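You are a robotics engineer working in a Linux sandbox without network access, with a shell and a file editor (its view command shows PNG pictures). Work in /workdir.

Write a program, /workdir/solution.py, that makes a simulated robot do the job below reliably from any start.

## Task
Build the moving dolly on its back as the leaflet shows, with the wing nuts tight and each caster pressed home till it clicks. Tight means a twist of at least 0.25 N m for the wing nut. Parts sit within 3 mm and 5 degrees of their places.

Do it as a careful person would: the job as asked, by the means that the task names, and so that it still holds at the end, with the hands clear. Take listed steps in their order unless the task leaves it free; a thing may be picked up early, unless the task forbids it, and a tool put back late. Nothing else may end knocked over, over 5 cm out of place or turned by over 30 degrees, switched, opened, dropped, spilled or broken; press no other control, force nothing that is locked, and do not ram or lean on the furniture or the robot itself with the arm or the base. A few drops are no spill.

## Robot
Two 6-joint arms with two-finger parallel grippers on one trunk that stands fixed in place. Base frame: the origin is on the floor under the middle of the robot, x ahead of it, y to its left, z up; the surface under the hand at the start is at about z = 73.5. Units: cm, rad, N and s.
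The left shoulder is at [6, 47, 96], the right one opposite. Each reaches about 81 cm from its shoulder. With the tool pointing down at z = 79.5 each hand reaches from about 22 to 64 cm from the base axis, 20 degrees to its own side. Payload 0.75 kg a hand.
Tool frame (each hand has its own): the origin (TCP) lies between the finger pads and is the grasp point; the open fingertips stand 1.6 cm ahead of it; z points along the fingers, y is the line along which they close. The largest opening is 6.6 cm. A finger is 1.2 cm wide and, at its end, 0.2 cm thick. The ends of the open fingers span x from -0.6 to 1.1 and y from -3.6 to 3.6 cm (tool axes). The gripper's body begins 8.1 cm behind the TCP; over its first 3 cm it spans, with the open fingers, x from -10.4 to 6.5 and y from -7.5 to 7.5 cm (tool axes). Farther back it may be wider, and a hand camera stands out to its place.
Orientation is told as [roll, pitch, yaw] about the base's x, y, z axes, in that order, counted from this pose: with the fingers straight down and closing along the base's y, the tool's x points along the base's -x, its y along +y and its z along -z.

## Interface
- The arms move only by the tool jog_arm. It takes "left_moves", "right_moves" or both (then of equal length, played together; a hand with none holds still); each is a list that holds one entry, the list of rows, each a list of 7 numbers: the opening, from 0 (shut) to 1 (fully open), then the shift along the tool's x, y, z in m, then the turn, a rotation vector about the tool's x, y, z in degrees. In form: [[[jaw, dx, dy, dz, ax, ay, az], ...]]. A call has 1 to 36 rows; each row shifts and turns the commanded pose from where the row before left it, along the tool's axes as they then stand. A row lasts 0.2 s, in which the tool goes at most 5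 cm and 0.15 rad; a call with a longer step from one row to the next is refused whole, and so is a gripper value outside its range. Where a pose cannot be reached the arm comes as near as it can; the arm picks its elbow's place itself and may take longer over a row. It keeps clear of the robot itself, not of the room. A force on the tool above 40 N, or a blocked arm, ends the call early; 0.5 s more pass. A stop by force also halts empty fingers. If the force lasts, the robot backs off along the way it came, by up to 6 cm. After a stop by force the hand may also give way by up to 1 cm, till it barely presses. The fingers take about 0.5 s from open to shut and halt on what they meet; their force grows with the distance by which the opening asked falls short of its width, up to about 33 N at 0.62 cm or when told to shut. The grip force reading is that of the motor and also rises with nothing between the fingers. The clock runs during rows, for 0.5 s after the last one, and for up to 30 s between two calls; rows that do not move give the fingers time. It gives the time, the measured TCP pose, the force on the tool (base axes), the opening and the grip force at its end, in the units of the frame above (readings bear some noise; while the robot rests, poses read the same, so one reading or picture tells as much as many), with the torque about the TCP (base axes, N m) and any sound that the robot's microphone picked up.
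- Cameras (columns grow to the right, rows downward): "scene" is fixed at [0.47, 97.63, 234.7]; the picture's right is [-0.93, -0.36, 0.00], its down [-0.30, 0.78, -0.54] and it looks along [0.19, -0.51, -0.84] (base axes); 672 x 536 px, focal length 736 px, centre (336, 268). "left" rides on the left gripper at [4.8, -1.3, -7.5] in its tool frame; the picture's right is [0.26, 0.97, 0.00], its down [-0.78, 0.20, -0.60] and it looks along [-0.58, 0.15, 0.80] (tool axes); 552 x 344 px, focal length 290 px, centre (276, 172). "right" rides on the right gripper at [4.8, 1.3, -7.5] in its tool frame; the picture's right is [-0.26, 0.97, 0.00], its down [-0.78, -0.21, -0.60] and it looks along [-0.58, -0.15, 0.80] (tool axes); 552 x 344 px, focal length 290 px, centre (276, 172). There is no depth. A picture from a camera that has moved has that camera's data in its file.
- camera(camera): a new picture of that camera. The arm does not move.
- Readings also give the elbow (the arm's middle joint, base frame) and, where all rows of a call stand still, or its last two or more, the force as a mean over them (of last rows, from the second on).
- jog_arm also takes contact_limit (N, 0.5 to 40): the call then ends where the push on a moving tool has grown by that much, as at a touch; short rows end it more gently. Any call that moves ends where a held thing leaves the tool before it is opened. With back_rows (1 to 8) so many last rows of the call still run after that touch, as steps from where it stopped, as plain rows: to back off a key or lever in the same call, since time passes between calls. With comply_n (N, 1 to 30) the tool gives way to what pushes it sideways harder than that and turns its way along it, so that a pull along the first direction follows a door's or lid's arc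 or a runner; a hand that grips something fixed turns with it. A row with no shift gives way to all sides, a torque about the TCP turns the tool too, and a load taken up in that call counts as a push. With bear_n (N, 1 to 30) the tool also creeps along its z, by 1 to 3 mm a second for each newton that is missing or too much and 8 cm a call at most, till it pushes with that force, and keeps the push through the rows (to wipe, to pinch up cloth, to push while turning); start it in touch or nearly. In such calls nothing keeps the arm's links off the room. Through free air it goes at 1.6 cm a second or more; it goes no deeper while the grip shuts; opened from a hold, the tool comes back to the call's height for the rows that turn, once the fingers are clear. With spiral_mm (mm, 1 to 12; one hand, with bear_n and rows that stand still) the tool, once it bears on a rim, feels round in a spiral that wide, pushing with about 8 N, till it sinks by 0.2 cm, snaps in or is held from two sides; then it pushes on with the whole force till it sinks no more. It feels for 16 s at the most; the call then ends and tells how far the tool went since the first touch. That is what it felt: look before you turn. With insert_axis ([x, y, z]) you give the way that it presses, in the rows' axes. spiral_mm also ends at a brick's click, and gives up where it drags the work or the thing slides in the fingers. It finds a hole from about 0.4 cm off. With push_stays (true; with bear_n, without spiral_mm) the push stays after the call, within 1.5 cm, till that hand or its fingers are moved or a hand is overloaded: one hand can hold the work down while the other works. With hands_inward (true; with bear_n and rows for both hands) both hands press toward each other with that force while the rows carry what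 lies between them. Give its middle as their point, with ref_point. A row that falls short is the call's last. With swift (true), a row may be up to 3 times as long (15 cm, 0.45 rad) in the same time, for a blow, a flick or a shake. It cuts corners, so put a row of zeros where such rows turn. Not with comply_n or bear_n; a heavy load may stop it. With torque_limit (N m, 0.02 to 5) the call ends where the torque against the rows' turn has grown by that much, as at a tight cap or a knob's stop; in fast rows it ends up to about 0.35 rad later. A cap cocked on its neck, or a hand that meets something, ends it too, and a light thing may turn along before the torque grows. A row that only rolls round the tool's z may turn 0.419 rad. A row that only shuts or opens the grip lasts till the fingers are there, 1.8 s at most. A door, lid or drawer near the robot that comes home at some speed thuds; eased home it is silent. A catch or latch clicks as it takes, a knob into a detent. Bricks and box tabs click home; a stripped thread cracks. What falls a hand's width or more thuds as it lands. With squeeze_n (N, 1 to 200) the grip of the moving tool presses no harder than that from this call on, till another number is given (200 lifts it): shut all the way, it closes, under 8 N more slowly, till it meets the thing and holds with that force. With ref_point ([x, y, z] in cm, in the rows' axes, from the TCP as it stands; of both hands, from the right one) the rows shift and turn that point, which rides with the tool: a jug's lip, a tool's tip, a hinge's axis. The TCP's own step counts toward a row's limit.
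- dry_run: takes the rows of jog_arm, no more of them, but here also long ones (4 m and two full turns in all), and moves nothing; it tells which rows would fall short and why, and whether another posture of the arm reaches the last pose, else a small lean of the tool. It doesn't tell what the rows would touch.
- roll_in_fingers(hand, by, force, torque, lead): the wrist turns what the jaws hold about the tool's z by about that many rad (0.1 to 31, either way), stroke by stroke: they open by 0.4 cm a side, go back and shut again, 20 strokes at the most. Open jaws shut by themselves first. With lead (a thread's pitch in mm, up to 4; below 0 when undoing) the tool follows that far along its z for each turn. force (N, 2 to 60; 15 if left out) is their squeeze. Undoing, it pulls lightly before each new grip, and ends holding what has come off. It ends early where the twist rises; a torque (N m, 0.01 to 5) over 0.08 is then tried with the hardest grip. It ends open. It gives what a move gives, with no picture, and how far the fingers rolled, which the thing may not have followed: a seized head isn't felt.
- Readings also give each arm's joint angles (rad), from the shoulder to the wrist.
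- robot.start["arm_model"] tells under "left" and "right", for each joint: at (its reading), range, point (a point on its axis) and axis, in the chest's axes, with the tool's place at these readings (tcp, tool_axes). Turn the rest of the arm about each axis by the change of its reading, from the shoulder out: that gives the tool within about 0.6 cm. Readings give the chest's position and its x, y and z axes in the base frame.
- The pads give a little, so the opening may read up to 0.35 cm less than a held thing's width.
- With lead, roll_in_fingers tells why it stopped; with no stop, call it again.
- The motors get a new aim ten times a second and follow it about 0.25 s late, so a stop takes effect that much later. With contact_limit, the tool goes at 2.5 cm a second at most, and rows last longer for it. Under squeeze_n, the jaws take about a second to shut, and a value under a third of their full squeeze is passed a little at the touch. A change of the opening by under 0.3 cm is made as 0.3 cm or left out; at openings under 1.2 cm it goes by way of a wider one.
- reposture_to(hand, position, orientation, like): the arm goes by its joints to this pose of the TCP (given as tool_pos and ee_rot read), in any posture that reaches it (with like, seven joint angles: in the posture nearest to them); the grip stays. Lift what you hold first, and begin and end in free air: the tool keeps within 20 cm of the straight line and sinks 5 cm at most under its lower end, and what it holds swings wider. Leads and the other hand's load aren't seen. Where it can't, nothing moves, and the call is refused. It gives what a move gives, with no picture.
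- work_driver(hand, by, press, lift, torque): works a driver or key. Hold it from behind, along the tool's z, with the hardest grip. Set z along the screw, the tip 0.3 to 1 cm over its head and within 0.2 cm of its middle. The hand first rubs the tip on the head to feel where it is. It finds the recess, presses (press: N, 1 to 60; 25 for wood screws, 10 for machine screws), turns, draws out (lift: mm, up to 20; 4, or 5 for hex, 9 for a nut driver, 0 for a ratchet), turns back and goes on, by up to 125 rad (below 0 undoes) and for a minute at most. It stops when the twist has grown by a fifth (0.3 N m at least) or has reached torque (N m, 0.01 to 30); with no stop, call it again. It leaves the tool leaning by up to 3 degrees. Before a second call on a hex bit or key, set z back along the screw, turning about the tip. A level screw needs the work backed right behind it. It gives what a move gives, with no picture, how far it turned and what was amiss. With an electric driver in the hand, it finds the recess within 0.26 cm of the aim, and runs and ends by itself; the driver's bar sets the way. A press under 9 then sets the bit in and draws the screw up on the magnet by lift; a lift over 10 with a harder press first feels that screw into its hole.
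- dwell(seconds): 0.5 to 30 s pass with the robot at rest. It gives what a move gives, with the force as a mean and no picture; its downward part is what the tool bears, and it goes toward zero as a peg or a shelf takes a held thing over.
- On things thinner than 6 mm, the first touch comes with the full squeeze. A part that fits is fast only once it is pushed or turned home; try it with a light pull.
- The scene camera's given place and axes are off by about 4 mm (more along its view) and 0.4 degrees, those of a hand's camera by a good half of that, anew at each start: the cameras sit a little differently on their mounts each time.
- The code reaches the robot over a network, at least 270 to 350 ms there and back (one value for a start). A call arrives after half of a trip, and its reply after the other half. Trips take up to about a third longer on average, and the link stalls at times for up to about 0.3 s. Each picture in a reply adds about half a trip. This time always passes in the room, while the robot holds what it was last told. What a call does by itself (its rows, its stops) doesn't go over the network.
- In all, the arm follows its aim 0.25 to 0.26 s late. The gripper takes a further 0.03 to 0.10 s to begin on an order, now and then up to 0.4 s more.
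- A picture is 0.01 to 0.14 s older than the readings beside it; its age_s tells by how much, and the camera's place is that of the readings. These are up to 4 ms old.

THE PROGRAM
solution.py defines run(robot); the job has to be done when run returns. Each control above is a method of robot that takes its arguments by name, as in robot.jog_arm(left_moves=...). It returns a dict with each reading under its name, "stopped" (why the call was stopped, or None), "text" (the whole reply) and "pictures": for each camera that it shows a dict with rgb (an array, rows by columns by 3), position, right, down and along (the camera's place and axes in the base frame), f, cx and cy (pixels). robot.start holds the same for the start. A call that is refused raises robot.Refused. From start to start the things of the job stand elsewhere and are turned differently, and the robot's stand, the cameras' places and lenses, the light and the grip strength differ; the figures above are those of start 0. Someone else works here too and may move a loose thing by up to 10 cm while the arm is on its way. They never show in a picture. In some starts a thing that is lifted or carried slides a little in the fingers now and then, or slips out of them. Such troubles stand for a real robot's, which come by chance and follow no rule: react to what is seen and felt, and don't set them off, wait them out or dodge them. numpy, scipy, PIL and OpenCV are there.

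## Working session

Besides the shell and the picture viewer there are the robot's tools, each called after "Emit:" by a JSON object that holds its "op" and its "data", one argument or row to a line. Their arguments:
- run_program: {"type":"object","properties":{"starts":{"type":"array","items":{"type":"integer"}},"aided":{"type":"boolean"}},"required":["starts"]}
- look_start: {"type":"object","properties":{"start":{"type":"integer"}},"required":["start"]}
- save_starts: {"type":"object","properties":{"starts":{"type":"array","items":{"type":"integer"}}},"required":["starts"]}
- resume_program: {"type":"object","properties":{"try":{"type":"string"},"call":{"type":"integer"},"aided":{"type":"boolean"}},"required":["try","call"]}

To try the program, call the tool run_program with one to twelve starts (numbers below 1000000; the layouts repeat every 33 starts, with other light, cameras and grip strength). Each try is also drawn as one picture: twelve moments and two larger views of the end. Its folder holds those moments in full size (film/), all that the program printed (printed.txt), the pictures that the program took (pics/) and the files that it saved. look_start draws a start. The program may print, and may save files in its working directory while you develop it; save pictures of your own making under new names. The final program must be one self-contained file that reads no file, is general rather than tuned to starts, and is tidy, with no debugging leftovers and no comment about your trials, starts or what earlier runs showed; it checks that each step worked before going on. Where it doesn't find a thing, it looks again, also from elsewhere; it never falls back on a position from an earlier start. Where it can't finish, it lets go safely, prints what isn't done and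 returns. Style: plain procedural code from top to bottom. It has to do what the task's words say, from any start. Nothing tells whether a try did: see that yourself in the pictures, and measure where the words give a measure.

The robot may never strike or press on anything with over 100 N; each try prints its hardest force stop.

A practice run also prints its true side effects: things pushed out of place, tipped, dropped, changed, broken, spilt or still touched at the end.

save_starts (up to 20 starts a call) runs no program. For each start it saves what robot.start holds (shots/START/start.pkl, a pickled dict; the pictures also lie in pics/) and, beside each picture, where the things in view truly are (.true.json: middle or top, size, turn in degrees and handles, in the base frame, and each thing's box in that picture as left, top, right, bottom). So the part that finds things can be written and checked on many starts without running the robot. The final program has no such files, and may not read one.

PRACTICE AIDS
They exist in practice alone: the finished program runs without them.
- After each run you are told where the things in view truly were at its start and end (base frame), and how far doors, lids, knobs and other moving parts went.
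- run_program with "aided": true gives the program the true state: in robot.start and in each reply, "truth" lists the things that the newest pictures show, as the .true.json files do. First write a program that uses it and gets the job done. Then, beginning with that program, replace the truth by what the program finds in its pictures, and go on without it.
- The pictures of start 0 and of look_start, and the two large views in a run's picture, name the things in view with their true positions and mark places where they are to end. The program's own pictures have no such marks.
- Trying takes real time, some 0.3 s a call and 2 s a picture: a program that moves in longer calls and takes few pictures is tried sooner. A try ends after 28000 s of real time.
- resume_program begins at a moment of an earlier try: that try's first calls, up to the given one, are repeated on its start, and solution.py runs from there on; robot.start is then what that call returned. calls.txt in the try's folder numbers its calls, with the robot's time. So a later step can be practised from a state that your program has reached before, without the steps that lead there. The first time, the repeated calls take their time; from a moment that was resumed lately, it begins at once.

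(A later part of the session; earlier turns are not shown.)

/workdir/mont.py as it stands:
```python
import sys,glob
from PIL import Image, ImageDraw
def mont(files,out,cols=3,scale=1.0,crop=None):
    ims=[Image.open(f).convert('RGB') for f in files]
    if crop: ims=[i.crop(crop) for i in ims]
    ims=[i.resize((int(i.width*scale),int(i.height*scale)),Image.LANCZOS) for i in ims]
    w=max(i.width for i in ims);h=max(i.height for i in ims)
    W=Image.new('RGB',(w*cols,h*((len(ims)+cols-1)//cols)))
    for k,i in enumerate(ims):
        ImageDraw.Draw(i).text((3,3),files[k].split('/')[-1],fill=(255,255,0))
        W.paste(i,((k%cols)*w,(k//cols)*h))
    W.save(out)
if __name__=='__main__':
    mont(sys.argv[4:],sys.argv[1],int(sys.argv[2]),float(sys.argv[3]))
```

View /workdir/runs/027_start33/film.png

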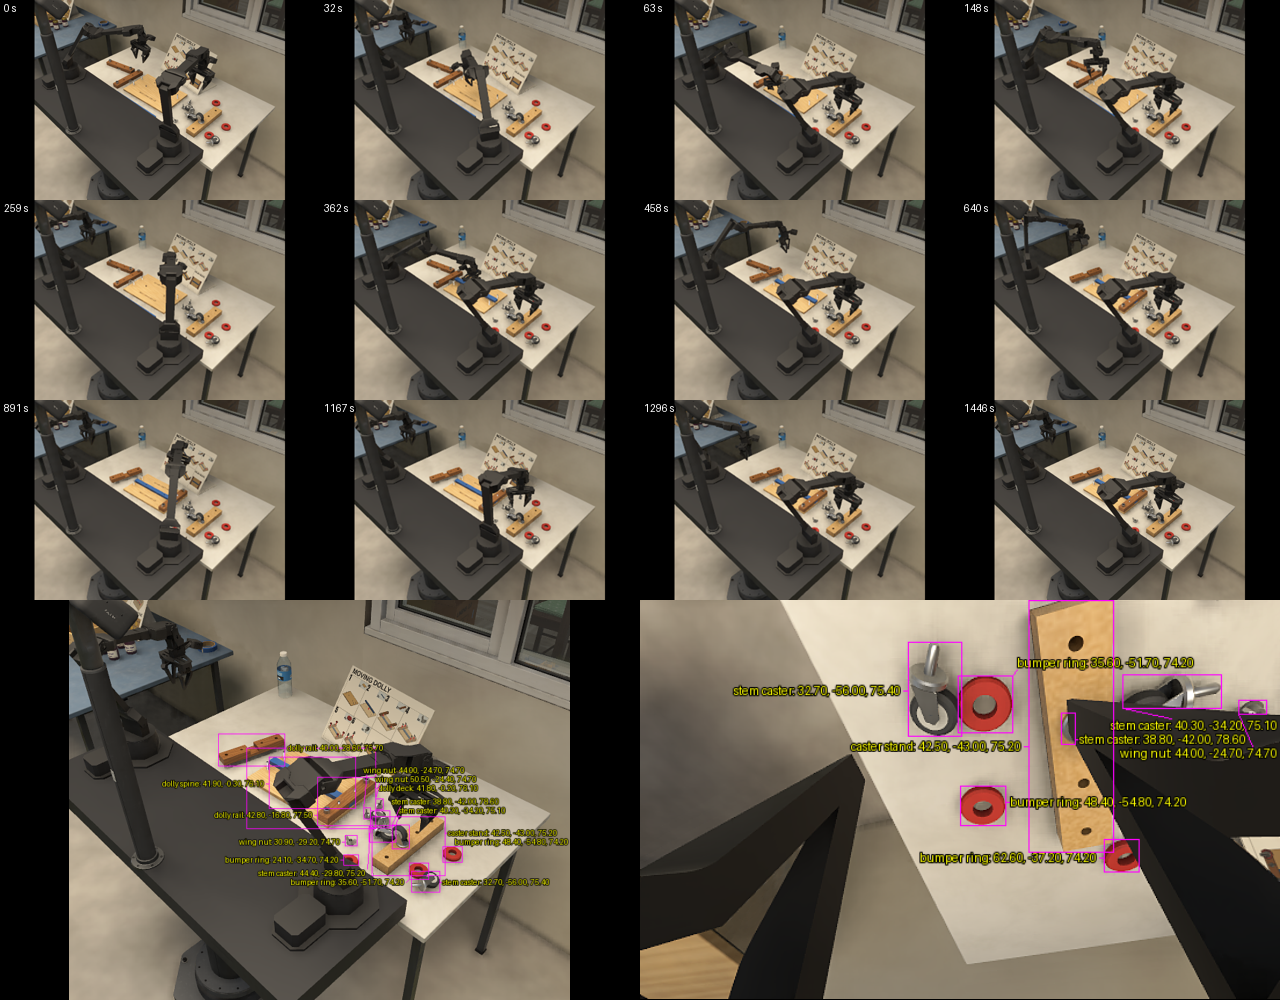

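```bash
cd /workdir; for s in 40 65; do echo == $s; n=$(grep -n "^STATE done4" runs/027_start$s/trace.txt | head -1 | cut -d: -f1); sed -n "$n,\$p" runs/027_start$s/trace.txt | awk '/^seat cost/{p=1} p{print} /^MISHAPS/{exit}' | cut -c1-135 | head -64; done
```

```text
== 40
seat cost 0.7
travel right 0 0.25 1.34 11
   r755 [34.66 -15.73 83.82] off[-0.18 -0.10 0.02] w1.51/33 F[-4 -4 1] Mz-0.05 [0.8 -1.0] 
view 122 grip nut 0.77/74
slid 1 [-0.0, -0.0, -0.01, 0.0, -0.0, -0.01]
view 123 assembly deck 0.69/6 rail 0.89/79 spine 1.00/37 rail 0.00/0
deck moved [0.024, 0.016, -0.088, -0.001, -0.001, -0.001]
   r757 [34.82 -15.65 82.07] off[-0.00 0.14 -0.00] w1.51/33 F[-2 -1 1] Mz0.01 [0.9 0.1] 
view 124 grip nut 0.80/81
slid 7 [-0.02, 0.0, 0.04, -0.01, 0.0, 0.03]
view 125 assembly deck 0.00/0 rail 0.93/81 spine 1.00/35 rail 0.00/0
deck moved [-0.001, 0.017, -0.059, -0.0, -0.001, 0.0]
   r759 [34.89 -15.70 81.57] off[-0.02 0.08 0.13] w1.51/33 F[2 0 3] Mz0.02 [1.0 1.1] 
view 126 grip nut 0.77/81
slid 1 [-0.0, 0.0, -0.0, 0.0, 0.0, 0.0]
view 127 assembly deck 0.00/0 rail 0.85/84 spine 1.00/34 rail 0.00/0
deck moved [0.006, 0.015, -0.05, -0.001, -0.001, -0.001]
   r760 [34.93 -15.81 81.43] off[-0.04 0.01 0.00] w1.51/32 F[-1 -1 2] Mz0.01 [1.0 0.3] 
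nudged [-0.04 -0.11 -0.11]
   r761 [34.90 -15.83 81.19] off[-0.03 -0.07 0.01] w1.51/33 F[-1 -1 2] Mz0.07 [0.9 0.2] 
nudged [-0.08 -0.13 -0.05]
   r763 [35.01 -15.68 81.18] off[0.04 -0.00 0.04] w1.51/33 F[-5 -5 1] Mz0.03 [1.0 -1.0] 
nudged [0.03 0.01 0.03]
   r764 [35.08 -15.68 80.83] off[0.02 -0.07 0.07] w1.51/33 F[-8 -8 8] Mz0.01 [1.5 -0.2] 
nudged [0.09 0.01 0.14]
lower [-0.093, -0.011, 0.644, 0.008, -0.007, 0.0] 4.9
   r768 [35.13 -15.67 80.76] off[0.11 -0.24 0.00] w1.51/33 F[-2 -5 8] Mz0.08 [1.5 1.1] 
started [0.018, -0.059, 0.566, 0.011, -0.011, 2.555] 5.3
   r769 [35.12 -15.68 80.76] off[0.00 0.00 0.00] w1.51/33 F[-1 -1 3] Mz0.01 [1.1 1.0] 
   r770 [35.10 -15.68 80.78] off[-0.01 -0.02 -0.18] w1.51/33 F[-1 2 -13] Mz0.01 [-1.6 -1.8] 
pull 0.02 [-1.62 -1.81]
   r771 [35.10 -15.68 80.77] off[0.00 0.00 0.00] w1.51/33 F[1 1 -6] Mz-0.01 [-1.2 -1.2] 
STATE nut5 in call 355
   r773 [35.14 -15.65 80.79] off[0.00 0.00 0.00] w5.83/0 F[-0 0 -2] Mz-0.03 [-0.4 -0.7] 
view 128 assembly deck 0.00/0 rail 0.93/94 spine 0.74/32 rail 0.00/0
deck moved [-0.013, 0.025, -0.021, 0.0, -0.0, 0.002]
view 129 nut nut 0.73/93
nut [-0.043, -0.082, 0.003, -0.001, -0.002, -0.017] height 0.56
   r775 [35.06 -15.70 80.88] off[-0.06 0.01 -0.14] w5.83/0 F[1 1 -5] Mz-0.04 [-1.1 -1.0] 
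nudged [-0.06 -0.01 -0.14]
   r776 [35.07 -15.73 80.91] off[0.00 0.00 0.00] w5.83/0 F[0 1 -2] Mz-0.01 [-0.3 -0.4] 
   r778 [35.27 -15.79 80.96] off[-0.00 0.00 -0.00] w5.83/0 F[2 2 -1] Mz0.05 [-0.1 0.3] 
   r782 [35.23 -15.78 80.98] off[-0.03 -0.13 0.00] w2.73/1 F[-1 -2 -1] Mz0.07 [0.2 -0.6] 
stroke 0 height 0.53 False
   r783 [35.25 -15.69 80.98] off[-0.00 -0.09 0.00] w2.73/0 F[-2 -2 -1] Mz0.04 [0.3 -0.6] 
   r785 [35.27 -15.69 81.00] off[-0.00 -0.06 0.00] w5.83/0 F[2 0 0] Mz-0.07 [0.2 0.3] 
   r788 [35.35 -15.85 81.02] off[-0.00 -0.00 0.00] w5.83/0 F[-1 -2 -0] Mz0.02 [0.3 -0.3] 
   r791 [35.23 -15.78 81.00] off[-0.02 -0.05 0.00] w2.75/1 F[-0 1 1] Mz0.00 [0.6 0.5] 
stroke 1 height 0.46 False
   r792 [35.18 -15.77 81.01] off[-0.02 -0.02 0.00] w2.73/0 F[-1 -0 -2] Mz-0.03 [-0.1 -0.7] 
   r794 [35.25 -15.75 81.02] off[0.00 0.00 0.00] w5.83/0 F[0 0 0] Mz-0.03 [0.3 0.1] 
   r797 [35.29 -15.92 81.00] off[0.00 -0.00 -0.00] w5.83/0 F[-2 -2 -1] Mz0.07 [0.3 -0.9] 
   r801 [35.20 -15.75 81.00] off[-0.00 0.00 0.00] w2.78/0 F[-2 -3 -0] Mz0.06 [0.4 -0.8] 
stroke 2 height 0.40 False
   r802 [35.24 -15.68 81.03] off[-0.00 -0.00 0.00] w2.78/0 F[1 -0 -1] Mz0.06 [0.1 0.1] 
   r804 [35.27 -15.64 81.00] off[0.04 0.04 -0.00] w5.78/0 F[4 4 -1] Mz-0.07 [-0.3 1.0] 
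view 130 assembly deck 1.00/1 rail 0.83/157 spine 0.88/6 rail 0.00/0
deck moved [-0.03, -0.007, -0.002, -0.0, 0.001, -0.0]
view 131 nut nut 0.70/88
nut [0.029, 0.07, 0.004, -0.003, -0.0, -0.2] height 0.39
   r807 [35.32 -15.93 81.03] off[-0.04 -0.05 0.00] w5.78/0 F[0 0 0] Mz-0.02 [0.4 0.2] 
   r812 [35.15 -15.77 81.03] off[-0.09 -0.07 0.00] w2.70/1 F[-2 -2 -0] Mz0.09 [0.3 -0.9] 
stroke 3 height 0.34 False
   r813 [35.23 -15.64 81.03] off[-0.01 0.01 -0.00] w2.67/0 F[1 0 0] Mz0.06 [0.3 0.2] 
== 65
seat cost 0.5
travel right 0 0.25 1.42 10
   r707 [41.14 -7.67 83.87] off[-0.05 -0.06 0.23] w1.55/33 F[-6 -7 1] Mz0.04 [1.0 -1.0] 
view 103 grip nut 0.77/74
slid 1 [-0.03, -0.01, 0.05, -0.01, -0.01, 0.01]
view 104 assembly deck 0.76/13 rail 0.00/0 rail 0.91/72 spine 0.86/43
deck moved [-0.033, -0.057, -0.002, 0.0, 0.0, 0.001]
   r709 [41.32 -7.66 82.34] off[0.10 0.12 0.28] w1.55/33 F[2 1 2] Mz0.02 [0.8 1.0] 
view 105 grip nut 0.70/78
slid 7 [0.0, 0.0, 0.0, -0.0, 0.0, 0.0]
view 106 assembly deck 1.00/1 rail 0.00/0 rail 0.90/80 spine 0.83/41
deck moved [-0.003, 0.014, 0.008, 0.0, 0.0, -0.0]
   r712 [41.24 -7.76 81.31] off[-0.03 0.03 -0.00] w1.55/33 F[0 0 2] Mz0.04 [0.9 0.7] 
nudged [-0.04 -0.01 -0.13]
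   r713 [41.22 -7.78 81.09] off[-0.06 -0.05 -0.05] w1.55/33 F[-6 -8 -0] Mz0.00 [0.8 -1.1] 
nudged [-0.07 -0.04 -0.05]
   r714 [41.27 -7.73 81.12] off[-0.01 0.02 0.06] w1.55/33 F[-7 -8 0] Mz0.01 [1.0 -1.1] 
nudged [-0.02  0.01  0.08]
   r715 [41.37 -7.83 80.80] off[-0.01 -0.01 0.21] w1.50/33 F[-9 -10 5] Mz0.02 [1.3 -0.2] 
nudged [ 0.07 -0.08  0.21]
lower [-0.071, 0.086, 0.706, 0.01, -0.007, -0.002] 1.9
   r717 [41.37 -7.82 80.79] off[-0.04 -0.04 0.35] w1.50/33 F[-10 -13 9] Mz0.00 [1.7 1.0] 
lower [-0.071, 0.076, 0.696, 0.01, -0.007, -0.002] 5.8
   r721 [41.55 -7.83 80.72] off[0.01 -0.19 0.11] w1.50/33 F[-5 -6 9] Mz0.06 [1.6 1.4] 
started [-0.014, 0.039, 0.631, 0.008, 0.01, 2.554] 5.9
   r722 [41.54 -7.85 80.74] off[-0.01 -0.01 0.00] w1.50/33 F[-3 -3 -1] Mz-0.01 [0.4 -0.4] 
   r723 [41.54 -7.85 80.76] off[0.02 0.02 -0.15] w1.50/33 F[2 3 -9] Mz0.00 [-1.4 -1.4] 
pull 0.02 [-1.4  -1.42]
   r724 [41.54 -7.85 80.75] off[0.01 0.01 -0.00] w1.50/34 F[2 2 -4] Mz0.00 [-1.0 -1.1] 
STATE nut5 in call 303
   r726 [41.55 -7.85 80.76] off[0.00 0.00 0.00] w5.75/0 F[1 2 -1] Mz-0.01 [-0.1 -0.1] 
view 107 assembly deck 0.00/0 rail 0.00/0 rail 0.89/86 spine 0.90/30
deck moved [-0.015, 0.071, -0.024, 0.0, 0.0, 0.001]
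view 108 nut nut 0.55/95
nut [-0.028, -0.098, -0.024, 0.002, -0.002, 0.33] height 0.63
   r728 [41.48 -7.95 84.87] off[-0.07 -0.08 -0.38] w5.75/0 F[0 1 -5] Mz-0.01 [-1.0 -1.1] 
MISHAPS 1
```

```bash
cd /workdir; s=40; n=$(grep -n "^stroke 3 height 0.34" runs/027_start$s/trace.txt | tail -1 | cut -d: -f1); sed -n "$n,\$p" runs/027_start$s/trace.txt | awk '{print} /^PLAN/{exit}' | grep -v "^   r" | cut -c1-135 | head -50; python3 mont.py v/m.png 2 0.8 runs/027_start65/f108.jpg runs/027_start65/f105.jpg runs/027_start40/f133.jpg runs/027_start40/f135.jpg
```

```text
stroke 3 height 0.34 False
stroke 4 height 0.28 False
stroke 5 height 0.21 False
view 132 assembly deck 0.00/0 rail 0.83/159 spine 0.83/6 rail 0.00/0
deck moved [-0.009, -0.006, 0.005, -0.0, 0.0, -0.0]
view 133 nut nut 0.54/88
nut [0.042, 0.069, 0.041, -0.002, 0.002, -0.297] height 0.25
MISHAPS 1
travel right 0 0 2.0 5
refit ring [ 26.39 -25.71  74.18] by 0.04 share 1.00 match 0.97 seen 68 doubt 0.08 lean 0
refit nut [ 41.21 -24.4   73.51] by 0.09 share 1.00 match 0.83 seen 56 doubt 0.10 lean 0
refit ring [ 27.54 -34.26  74.18] by 0.05 share 1.00 match 0.92 seen 60 doubt 0.11 lean 0
refit ring [ 49.44 -33.76  74.18] by 0.24 share 1.00 match 0.98 seen 62 doubt 0.15 lean 0
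refit caster [ 42.66 -43.13  76.91] by 0.27 share 0.62 match 0.81 seen 99 doubt 0.26 lean 1
refit stand [ 38.91 -42.85  73.49] by 0.10 share 0.88 match 0.99 seen 149 doubt 0.10 lean 0
refit caster [ 38.98 -51.33  75.47] by 0.12 share 0.47 match 0.74 seen 69 doubt 0.28 lean 94
view 134 take_in 
rejected rail [ 37.44 -42.05  73.55] score 0.90 match 0.25 seen 263 doubt 0.11 lean 0
travel right 0 0 2.0 6
refit ring [ 26.41 -25.7   74.18] by 0.03 share 0.96 match 0.96 seen 57 doubt 0.10 lean 0
refit nut [ 41.28 -24.44  73.51] by 0.08 share 1.00 match 0.87 seen 58 doubt 0.13 lean 0
refit ring [ 49.45 -33.83  74.18] by 0.07 share 1.00 match 0.96 seen 61 doubt 0.18 lean 0
refit caster [ 42.86 -43.37  76.85] by 0.31 share 0.93 match 0.88 seen 162 doubt 0.28 lean 1
refit stand [ 38.99 -42.96  73.48] by 0.14 share 0.61 match 0.98 seen 104 doubt 0.21 lean 0
view 135 take_in 
rejected rail [ 42.65 -42.08  73.58] score 0.87 match 0.30 seen 164 doubt 0.26 lean 0
travel right 0 0 2.0 5
refit ring [ 26.45 -25.86  74.2 ] by 0.17 share 1.00 match 0.99 seen 65 doubt 0.13 lean 0
refit nut [ 41.31 -24.49  73.51] by 0.06 share 1.00 match 0.86 seen 58 doubt 0.14 lean 0
refit stand [ 38.97 -43.    73.49] by 0.04 share 0.94 match 0.99 seen 177 doubt 0.15 lean 0
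view 136 take_in 
rejected rail [ 38.66 -39.54  73.54] score 1.29 match 0.18 seen 277 doubt 0.21 lean 0
travel right 0 0 2.0 7
refit ring [ 26.37 -25.69  74.18] by 0.18 share 1.00 match 0.96 seen 64 doubt 0.10 lean 0
refit nut [ 41.25 -24.41  73.5 ] by 0.10 share 1.00 match 0.83 seen 58 doubt 0.10 lean 0
refit ring [ 27.58 -34.37  74.19] by 0.12 share 0.91 match 0.99 seen 54 doubt 0.12 lean 0
refit ring [ 49.53 -33.79  74.18] by 0.09 share 1.00 match 0.97 seen 61 doubt 0.15 lean 0
refit caster [ 42.77 -43.43  76.85] by 0.12 share 0.93 match 0.86 seen 150 doubt 0.25 lean 2
refit stand [ 38.92 -42.91  73.52] by 0.10 share 0.59 match 1.00 seen 89 doubt 0.13 lean 0
refit caster [ 38.99 -51.47  75.48] by 0.14 share 0.48 match 0.75 seen 80 doubt 0.33 lean 95
view 137 take_in 
rejected rail [ 40.11 -42.03  73.59] score 0.78 match 0.23 seen 160 doubt 0.23 lean 0
travel right 0 0 2.0 17
travel left 0 0 2.0 9
   l856 [37.03 34.83 96.06] off[-0.03 0.16 -0.00] w6.56/0 F[-4 1 -1] Mz-0.02 [0.7 -1.1] 
refit leaflet [59.18  6.86 73.5 ] by 0.33 share 0.48 match 0.93 seen 37 doubt 0.24 lean 0
view 138 take_in 
travel left 0 0 2.0 11
   l860 [46.14 19.59 96.31] off[-0.01 0.00 -0.01] w6.56/0 F[-6 5 -2] Mz-0.02 [1.0 -0.8] 
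view 139 take_in 
```

View /workdir/v/m.png

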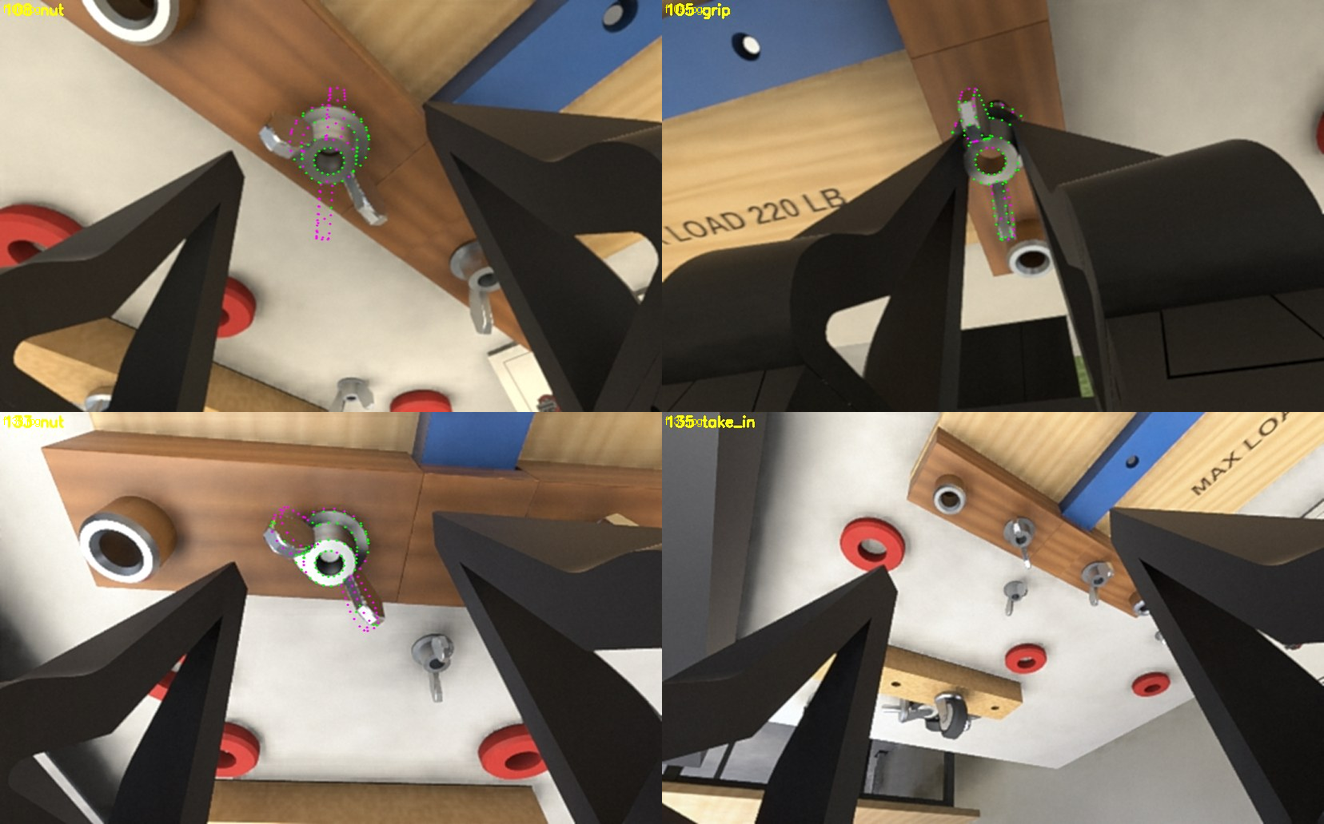

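```bash
cd /workdir; grep -n -B1 "^found rail" runs/027_start33/trace.txt | cut -c1-110 | tail -12; grep -n "^view.*\(refit\|grip\) rail" runs/027_start33/trace.txt | head -20; python3 mont.py v/m.png 2 0.7 runs/027_start33/f063.jpg runs/027_start33/f057.jpg
```

```text
--
104-view 19 take_in 
105:found rail [38.58 25.38 73.45] score 1.05 match 0.95 seen 264 doubt 0.05 lean 0
--
464-propped
465:found rail [39.34 28.78 75.  ] score 1.45 match 0.66 seen 377 doubt 0.04 lean 4
--
496-propped
497:found rail [39.63 28.94 74.87] score 1.15 match 0.69 seen 252 doubt 0.07 lean 1
--
1450-propped
1451:found rail [38.61 29.89 75.17] score 0.88 match 0.61 seen 208 doubt 0.22 lean 8
370:view 53 refit rail 0.99/142
373:view 54 refit rail 0.97/142
385:view 55 grip rail 0.94/127
473:view 69 refit rail 0.53/141
505:view 74 refit rail 0.99/141
508:view 75 refit rail 0.96/142
516:view 76 grip rail 0.90/134
520:view 77 grip rail 0.96/134
527:view 78 refit rail 0.95/157
544:view 80 refit rail 0.89/158
547:view 81 refit rail 0.91/158
559:view 82 grip rail 0.96/138
564:view 83 grip rail 0.89/138
569:view 85 grip rail 0.94/138
582:view 87 grip rail 0.95/130
605:view 92 refit rail 0.55/140
1457:view 212 refit rail 0.50/147
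```

View /workdir/v/m.png

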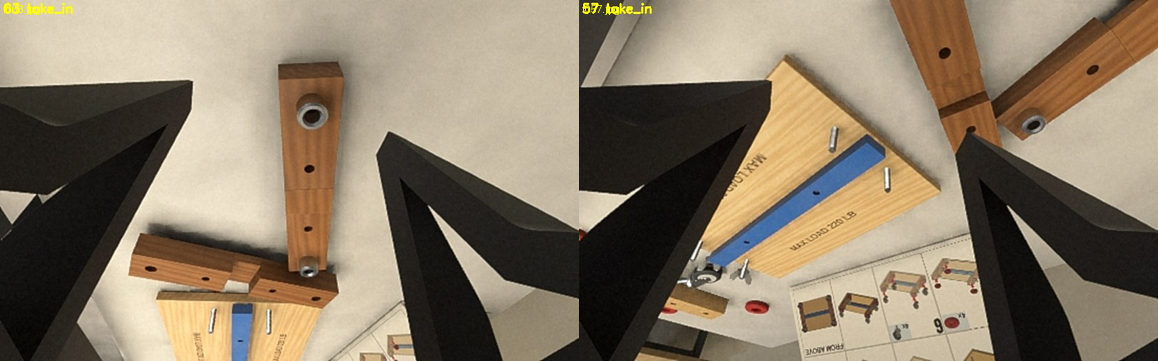

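```bash
cd /workdir && wc -l src/*.py && cat src/p1_geometry.py src/p2_shapes.py
```

```text
    96 src/dev.py
   150 src/p1_geometry.py
   165 src/p2_shapes.py
   172 src/p3_vision.py
    88 src/p4_room.py
   260 src/p5_moves.py
   134 src/p6a_looks.py
   340 src/p6b_finding.py
   189 src/p7_plans.py
   493 src/p8_skills.py
   176 src/p9_job.py
    55 src/x1.py
    96 src/x2.py
    54 src/x3.py
    48 src/x4.py
    22 src/x5.py
    38 src/x6.py
    46 src/x7.py
     7 src/x8.py
    22 src/x9.py
    27 src/xlib.py
  2678 total
"""Builds the moving dolly: spine, two rails, four wing nuts, four bumper rings, four casters.

Lengths are in cm and angles in rad; a pose is a 4 x 4 matrix in the base frame.
"""
from itertools import accumulate

import cv2
import numpy as np
from numpy.linalg import inv
from scipy.optimize import least_squares
from scipy.spatial import ConvexHull, cKDTree
from scipy.spatial.transform import Rotation

PI = np.pi
TABLE_Z = 73.5
SIDE = {'left': 1, 'right': -1}
RANDOM = np.random.default_rng(0)
STATE = {}


# ---------------------------------------------------------------- poses

def unit(v):
    return v / np.maximum(np.linalg.norm(v, axis=-1, keepdims=True), 1e-9)


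def shift(x=0.0, y=0.0, z=0.0):
    x, y, z = np.broadcast_arrays(x, y, z)
    T = np.tile(np.eye(4), x.shape + (1, 1))
    T[..., 0, 3], T[..., 1, 3], T[..., 2, 3] = x, y, z
    return T


def spin(i, j, angle):
    T = np.tile(np.eye(4), np.shape(angle) + (1, 1))
    T[..., i, i] = T[..., j, j] = np.cos(angle)
    T[..., j, i], T[..., i, j] = np.sin(angle), -np.sin(angle)
    return T


def rx(angle):
    return spin(1, 2, angle)


def ry(angle):
    return spin(2, 0, angle)


def rz(angle):
    return spin(0, 1, angle)


HALF_TURNS, ALL_ROUND = rz(np.array([0, PI])), rz(np.arange(24) * PI / 12)


def frame(R, place):
    T = np.eye(4)
    T[:3, :3], T[:3, 3] = R, place
    return T


def apply(T, points):
    points = np.asarray(points, float)
    moved = points @ np.swapaxes(T[..., :3, :3], -1, -2)
    return moved + (T[..., :3, 3] if points.ndim == 1 else T[..., None, :3, 3])


def motion(six):
    """The pose for a shift and a rotation vector."""
    return frame(Rotation.from_rotvec(six[3:]).as_matrix(), six[:3])


def six_of(T):
    return np.concatenate([T[..., :3, 3], Rotation.from_matrix(T[..., :3, :3]).as_rotvec()], axis=-1)


def level_at(T):
    """The base's axes at the place of T."""
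    return shift(*T[:3, 3])


def yaw_of(T):
    return np.arctan2(T[1, 0], T[0, 0])


def lean_of(T):
    return np.arccos(np.clip(T[..., 2, 2], -1, 1))


def apart(A, B):
    return np.linalg.norm(A[..., :3, 3] - B[..., :3, 3], axis=-1)


def line(A, B, step):
    """Poses from A (left out) to B, at most step apart."""
    six = six_of(inv(A) @ B)
    n = int(max(np.linalg.norm(six[:3]) / step, np.linalg.norm(six[3:]) / 0.08)) + 1
    return np.array([A @ motion(six * k / n) for k in range(1, n + 1)])


# ---------------------------------------------------------------- the arms' kinematics

DOWN = ry(PI)
UPPER_ARM, FOREARM, HAND = (5.95, 0, 30), 30, 19.98
JOINT_LOW = np.array([-2.0, -1.5, 0.44, -1.9, 0.25, -2.98])
JOINT_HIGH = np.array([2.0, 1.19, 2.85, 1.9, 2.12, 2.98])


def chain(hand, q):
    """The frames of the six links: two at the shoulder, one at the elbow, two at the wrist, and the tool's."""
    s, q = -SIDE[hand], np.moveaxis(np.asarray(q), -1, 0)
    return list(accumulate([shift(6, 47 * SIDE[hand], 96) @ rz(s * q[0]), ry(q[1]), shift(*UPPER_ARM) @ ry(q[2]),
                            shift(z=FOREARM) @ rz(s * q[3]), ry(q[4]), rz(s * q[5]) @ shift(z=HAND)], np.matmul))


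def forward(hand, q):
    """The tool's pose as the motors tell it."""
    return chain(hand, q)[-1]


def inverse(hand, T):
    """Joint angles with the elbow up and the wrist bent down; out of reach, the elbow comes out straight."""
    s = -SIDE[hand]
    wrist = T[..., :3, 3] - HAND * T[..., :3, 2] - [6, 47 * SIDE[hand], 96]
    waist, out, up = np.arctan2(wrist[..., 1], wrist[..., 0]), np.hypot(wrist[..., 0], wrist[..., 1]), wrist[..., 2]
    upper, crook = np.linalg.norm(UPPER_ARM), np.arctan2(UPPER_ARM[0], UPPER_ARM[2])
    bend = np.arccos(np.clip((out ** 2 + up ** 2 - upper ** 2 - FOREARM ** 2) / (2 * upper * FOREARM), -1, 1))
    shoulder = np.arctan2(out, up) - np.arctan2(FOREARM * np.sin(bend), upper + FOREARM * np.cos(bend)) - crook
    M = ry(-shoulder - bend - crook) @ rz(-waist) @ T
    return np.stack([s * waist, shoulder, bend + crook, s * np.arctan2(M[..., 1, 2], M[..., 0, 2]), lean_of(M),
                     s * np.arctan2(M[..., 2, 1], -M[..., 2, 0])], axis=-1)


def tool_at(hand, q, errors=None):
    """The tool's true pose. The errors are: joint zeros (6), the arm's foot (3), the tool on its flange (6)."""
    errors = STATE[hand]['errors'] if errors is None else errors
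    return shift(*errors[6:9]) @ forward(hand, q + errors[:6]) @ motion(errors[9:])


def joints_for(hand, T):
    errors = STATE[hand]['errors']
    return inverse(hand, shift(*-errors[6:9]) @ T @ inv(motion(errors[9:]))) - errors[:6]


def in_range(q):
    return ((q > JOINT_LOW) & (q < JOINT_HIGH)).all(axis=-1)


def tool_of(hand):
    return tool_at(hand, STATE[hand]['q'])


# ---------------------------------------------------------------- the shapes of things, as convex solids

TABLE, PINE, TEAK, BLUE, RED, STEEL, TYRE, HUB, HOLE, ROBOT, PEG, PAPER = range(12)
# Each material against the table: log brightness, red over green, green over blue.
TINT = np.array([[0, 0, 0], [-.15, .17, .38], [-.75, .38, .42], [-.5, -.5, -.5], [-.8, 1.0, -.05], [-.25, -.03, -.05],
                 [-1.1, -.05, -.08], [-.1, 0, 0], [-1.7, .3, .1], [-1.6, 0, 0], [-.5, .15, .25], [0, 0.02, 0.08]])
NO_POINTS = np.zeros((0, 3))
ON_EDGE = rx(PI / 2)

DECK_TOP, STUD_X, STUD_Y, STUD_TOP, PEG_X, PEG_TOP = 1.8, 16.63, 4.2, 5.25, 8.52, 3.06
RAIL_TOP, BOSS_Y, BOSS_TOP = 2.8, 10.36, 4.2
WHEEL, STEM, COLLAR = (1.43, 0, 3.6), 2.87, 0.25
STAND_TOP, STAND_HOLES = 3.4, (-11.15, -3.7, 3.7, 11.15)
LEAFLET_HALF, LEAFLET_HEIGHT, LEAFLET_SLOPE = 21.0, 26.6, 0.545
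PLATFORM_X, PLATFORM_Z = 17.5, 83.7


def solid(corners, stuff, points=NO_POINTS, ways=NO_POINTS, cone=None):
    """A convex body, with points on its edges and the ways these edges run."""
    planes = ConvexHull(corners).equations
    planes = planes[np.unique(planes.round(4), axis=0, return_index=True)[1]]
    mid = (corners.min(0) + corners.max(0)) / 2
    return dict(corners=corners, planes=planes, stuff=stuff, mid=mid, size=np.linalg.norm(corners - mid, axis=1).max(),
                points=points, ways=ways, cone=cone)


def loft(lower, upper, stuff, T=np.eye(4), gap=0.4):
    lower, upper = apply(T, lower), apply(T, upper)
    points, ways = [], []
    for a, b in [*zip(lower, np.roll(lower, 1, 0)), *zip(upper, np.roll(upper, 1, 0)), *zip(lower, upper)]:
        n = max(1, round(np.linalg.norm(b - a) / gap))
        points += [a + (b - a) * (k + 0.5) / n for k in range(n)]
        ways += [unit(b - a)] * n
    return [solid(np.vstack([lower, upper]), stuff, np.array(points), np.array(ways))]


def prism(corners, z0, z1, stuff, T=np.eye(4), gap=0.4):
    return loft([(*p, z0) for p in corners], [(*p, z1) for p in corners], stuff, T, gap)


def block(x0, x1, y0, y1, z0, z1, stuff, gap=0.5):
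    return prism([(x0, y0), (x1, y0), (x1, y1), (x0, y1)], z0, z1, stuff, gap=gap)


def turned(profile, stuff, T=np.eye(4), n=24):
    """A body of revolution from its (radius, height) profile."""
    around = T @ rz(np.arange(n) * 2 * PI / n)
    solids = []
    for k, ((r0, z0), (r1, z1)) in enumerate(zip(profile, profile[1:])):
        rims = np.vstack([apply(around, [r0, 0, z0]), apply(around, [r1, 0, z1])])
        first = n if k or z1 - z0 < 0.03 else 0
        solids.append(solid(rims, stuff, rims[first:], np.tile(around[:, :3, 1], (2, 1))[first:],
                            (T, r0, z0, r1, z1) if z1 - z0 > 0.1 else None))
    return solids


def spot(x, y, z, radius, stuff=HOLE, n=16):
    return turned([(radius, z - 0.01), (radius, z + 0.01)], stuff, shift(x, y), n)


def deck_shape():
    shape = block(-19, 19, -12.5, 12.5, 0, DECK_TOP, PINE, 0.8)
    clear = shape[0]['points'][:, 2] > 0
    shape[0].update(points=shape[0]['points'][clear], ways=shape[0]['ways'][clear])
    for x in (-1, 1):
        shape += turned([(0.365, DECK_TOP), (0.365, PEG_TOP - 0.3), (0.28, PEG_TOP)], PEG, shift(x * PEG_X), 12)
        for y in (-1, 1):
            shape += turned([(0.33, DECK_TOP), (0.33, STUD_TOP)], STEEL, shift(x * STUD_X, y * STUD_Y), 12)
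    return shape


def spine_shape():
    shape = block(-18.8, 18.8, -1.5, 1.5, -0.8, 0.8, BLUE)
    return shape + [s for x in (-PEG_X, PEG_X) for z in (-0.8, 0.8) for s in spot(x, 0, z, 0.43)]


def rail_shape():
    shape = (block(-2.29, 2.29, -1.6, 1.6, 1.66, RAIL_TOP, TEAK) + block(-2.29, 2.29, 1.6, 12.52, 0, RAIL_TOP, TEAK)
             + block(-2.29, 2.29, -12.52, -1.6, 0, RAIL_TOP, TEAK))
    for y in (-1, 1):
        shape += spot(0, y * STUD_Y, RAIL_TOP, 0.46)
        shape += turned([(1.11, RAIL_TOP), (1.11, BOSS_TOP - 0.02)], TEAK, shift(0, y * BOSS_Y))
        shape += spot(0, y * BOSS_Y, BOSS_TOP - 0.01, 1.12, STEEL, 24) + spot(0, y * BOSS_Y, BOSS_TOP, 0.53)
    return shape


def nut_shape():
    shape = turned([(1.22, 0), (1.22, 0.19)], STEEL) + turned([(0.86, 0.19), (0.77, 1.2)], STEEL, n=20)
    wing = np.array([(0.75, 0.1), (2.09, 1.19), (2.12, 2.17), (1.72, 2.52), (1.21, 2.31), (0.69, 1.2)])
    for side in (-1, 1):
        shape += prism(wing * [side, 1], -0.17, 0.17, STEEL, ON_EDGE, 0.25)
    return shape + spot(0, 0, 1.2, 0.43) + spot(0, 0, 0, 0.43)


def ring_shape(n=24):
    wall = [(1.26, 0, -0.7), (2.55, 0, -0.7), (2.8, 0, -0.37), (2.8, 0, 0.37), (2.55, 0, 0.7), (1.26, 0, 0.7)]
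    shape = []
    for k in range(n):
        here, there = rz(k * 2 * PI / n), rz((k + 1) * 2 * PI / n)
        shape.append(solid(np.vstack([apply(here, wall), apply(there, wall)]), RED, apply(here, wall),
                           np.tile(here[:3, 1], (len(wall), 1))))
    return shape


def caster_shape():
    axle = shift(*WHEEL) @ ON_EDGE
    shape = turned([(2.1, -0.95), (2.49, -0.58), (2.49, 0.58), (2.1, 0.95)], TYRE, axle, 40)
    shape += turned([(1.62, -0.97), (1.62, 0.97)], HUB, axle, 32)
    shape += turned([(0.3, -STEM), (0.47, 0.3 - STEM), (0.47, 0)], STEEL, n=12)
    shape += turned([(1.68, 0), (1.8, 0.12), (1.8, 0.67), (1.68, 0.79)], STEEL)
    fork = [(-1.22, 0.79), (1.38, 0.79), (2.21, 3.51), (1.9, 4.31), (0.92, 4.28)]
    for side in (-1, 1):
        shape += prism(fork, side * 1.11, side * 1.29, STEEL, ON_EDGE, 0.3)
    return shape


def stand_shape():
    return block(-3, 3, -14, 14, 0, STAND_TOP, PINE, 0.7) + [s for y in STAND_HOLES for s in spot(0, y, STAND_TOP, 0.55)]


def finger_shape(side):
    mirror = np.array([1, side, 1])
    tip = np.array([(-0.19, 0, 1.59), (0.78, 0, 1.59), (0.78, 0.2, 1.59), (-0.19, 0.2, 1.59)])
    root = np.array([(-2.31, 0.58, -4.3), (1.98, 0.58, -4.3), (1.98, 2.78, -4.3), (-2.31, 2.78, -4.3)])
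    shape = loft(root * mirror, tip * mirror, ROBOT, gap=0.15)
    for profile in (((-2.31, -4.3), (2.3, -4.3), (-1.5, -8), (1, -8)),
                    ((2.3, -4.2), (3.1, -4.8), (3.35, -5.3), (3.25, -5.9), (2.7, -6.4), (1, -8), (0, -5))):
        shape.append(solid(np.array([(x, y, z) for x, z in profile for y in (0.7, 2.5)]) * mirror, ROBOT))
    return shape


def leaflet_shape():
    top = LEAFLET_SLOPE * LEAFLET_HEIGHT
    return prism([(0, 0), (0.1, 0), (top + 0.1, LEAFLET_HEIGHT), (top, LEAFLET_HEIGHT)], -LEAFLET_HALF, LEAFLET_HALF, PAPER, ON_EDGE, 1.0)


SHAPES = dict(deck=deck_shape(), spine=spine_shape(), rail=rail_shape(), nut=nut_shape(), ring=ring_shape(),
              caster=caster_shape(), stand=stand_shape(), leaflet=leaflet_shape(), finger=finger_shape(1), thumb=finger_shape(-1),
              link=block(-4.5, 6.5, -5.5, 5.5, -4, 33, ROBOT, 50), palm=block(-10.5, 7, -7.5, 7.5, -22, -4, ROBOT, 50),
              foot=block(-9, 9, -9, 9, -13, 3, ROBOT, 50), platform=block(-20, PLATFORM_X, -60, 60, 76.4, PLATFORM_Z, ROBOT, 200))
CORNERS = {kind: np.vstack([s['corners'] for s in shape]) for kind, shape in SHAPES.items()}
RADIUS = {kind: np.linalg.norm(corners, axis=1).max() for kind, corners in CORNERS.items()}


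def new_thing(kind, T):
    return dict(kind=kind, T=T, seat=None, held=None, name=object())


def fingers_at(tool, width):
    return [new_thing('finger', tool @ shift(0, width / 2)), new_thing('thumb', tool @ shift(0, -width / 2))]


def all_of(kind):
    return [thing for thing in STATE['things'] if thing['kind'] == kind]


def without(things, *gone):
    """The things but for the given ones; a trial copy of a thing stands for the thing itself."""
    return [t for t in things if not any(t['name'] is g['name'] for g in gone)]


def others_than(*gone):
    return without(STATE['things'], *gone)
```

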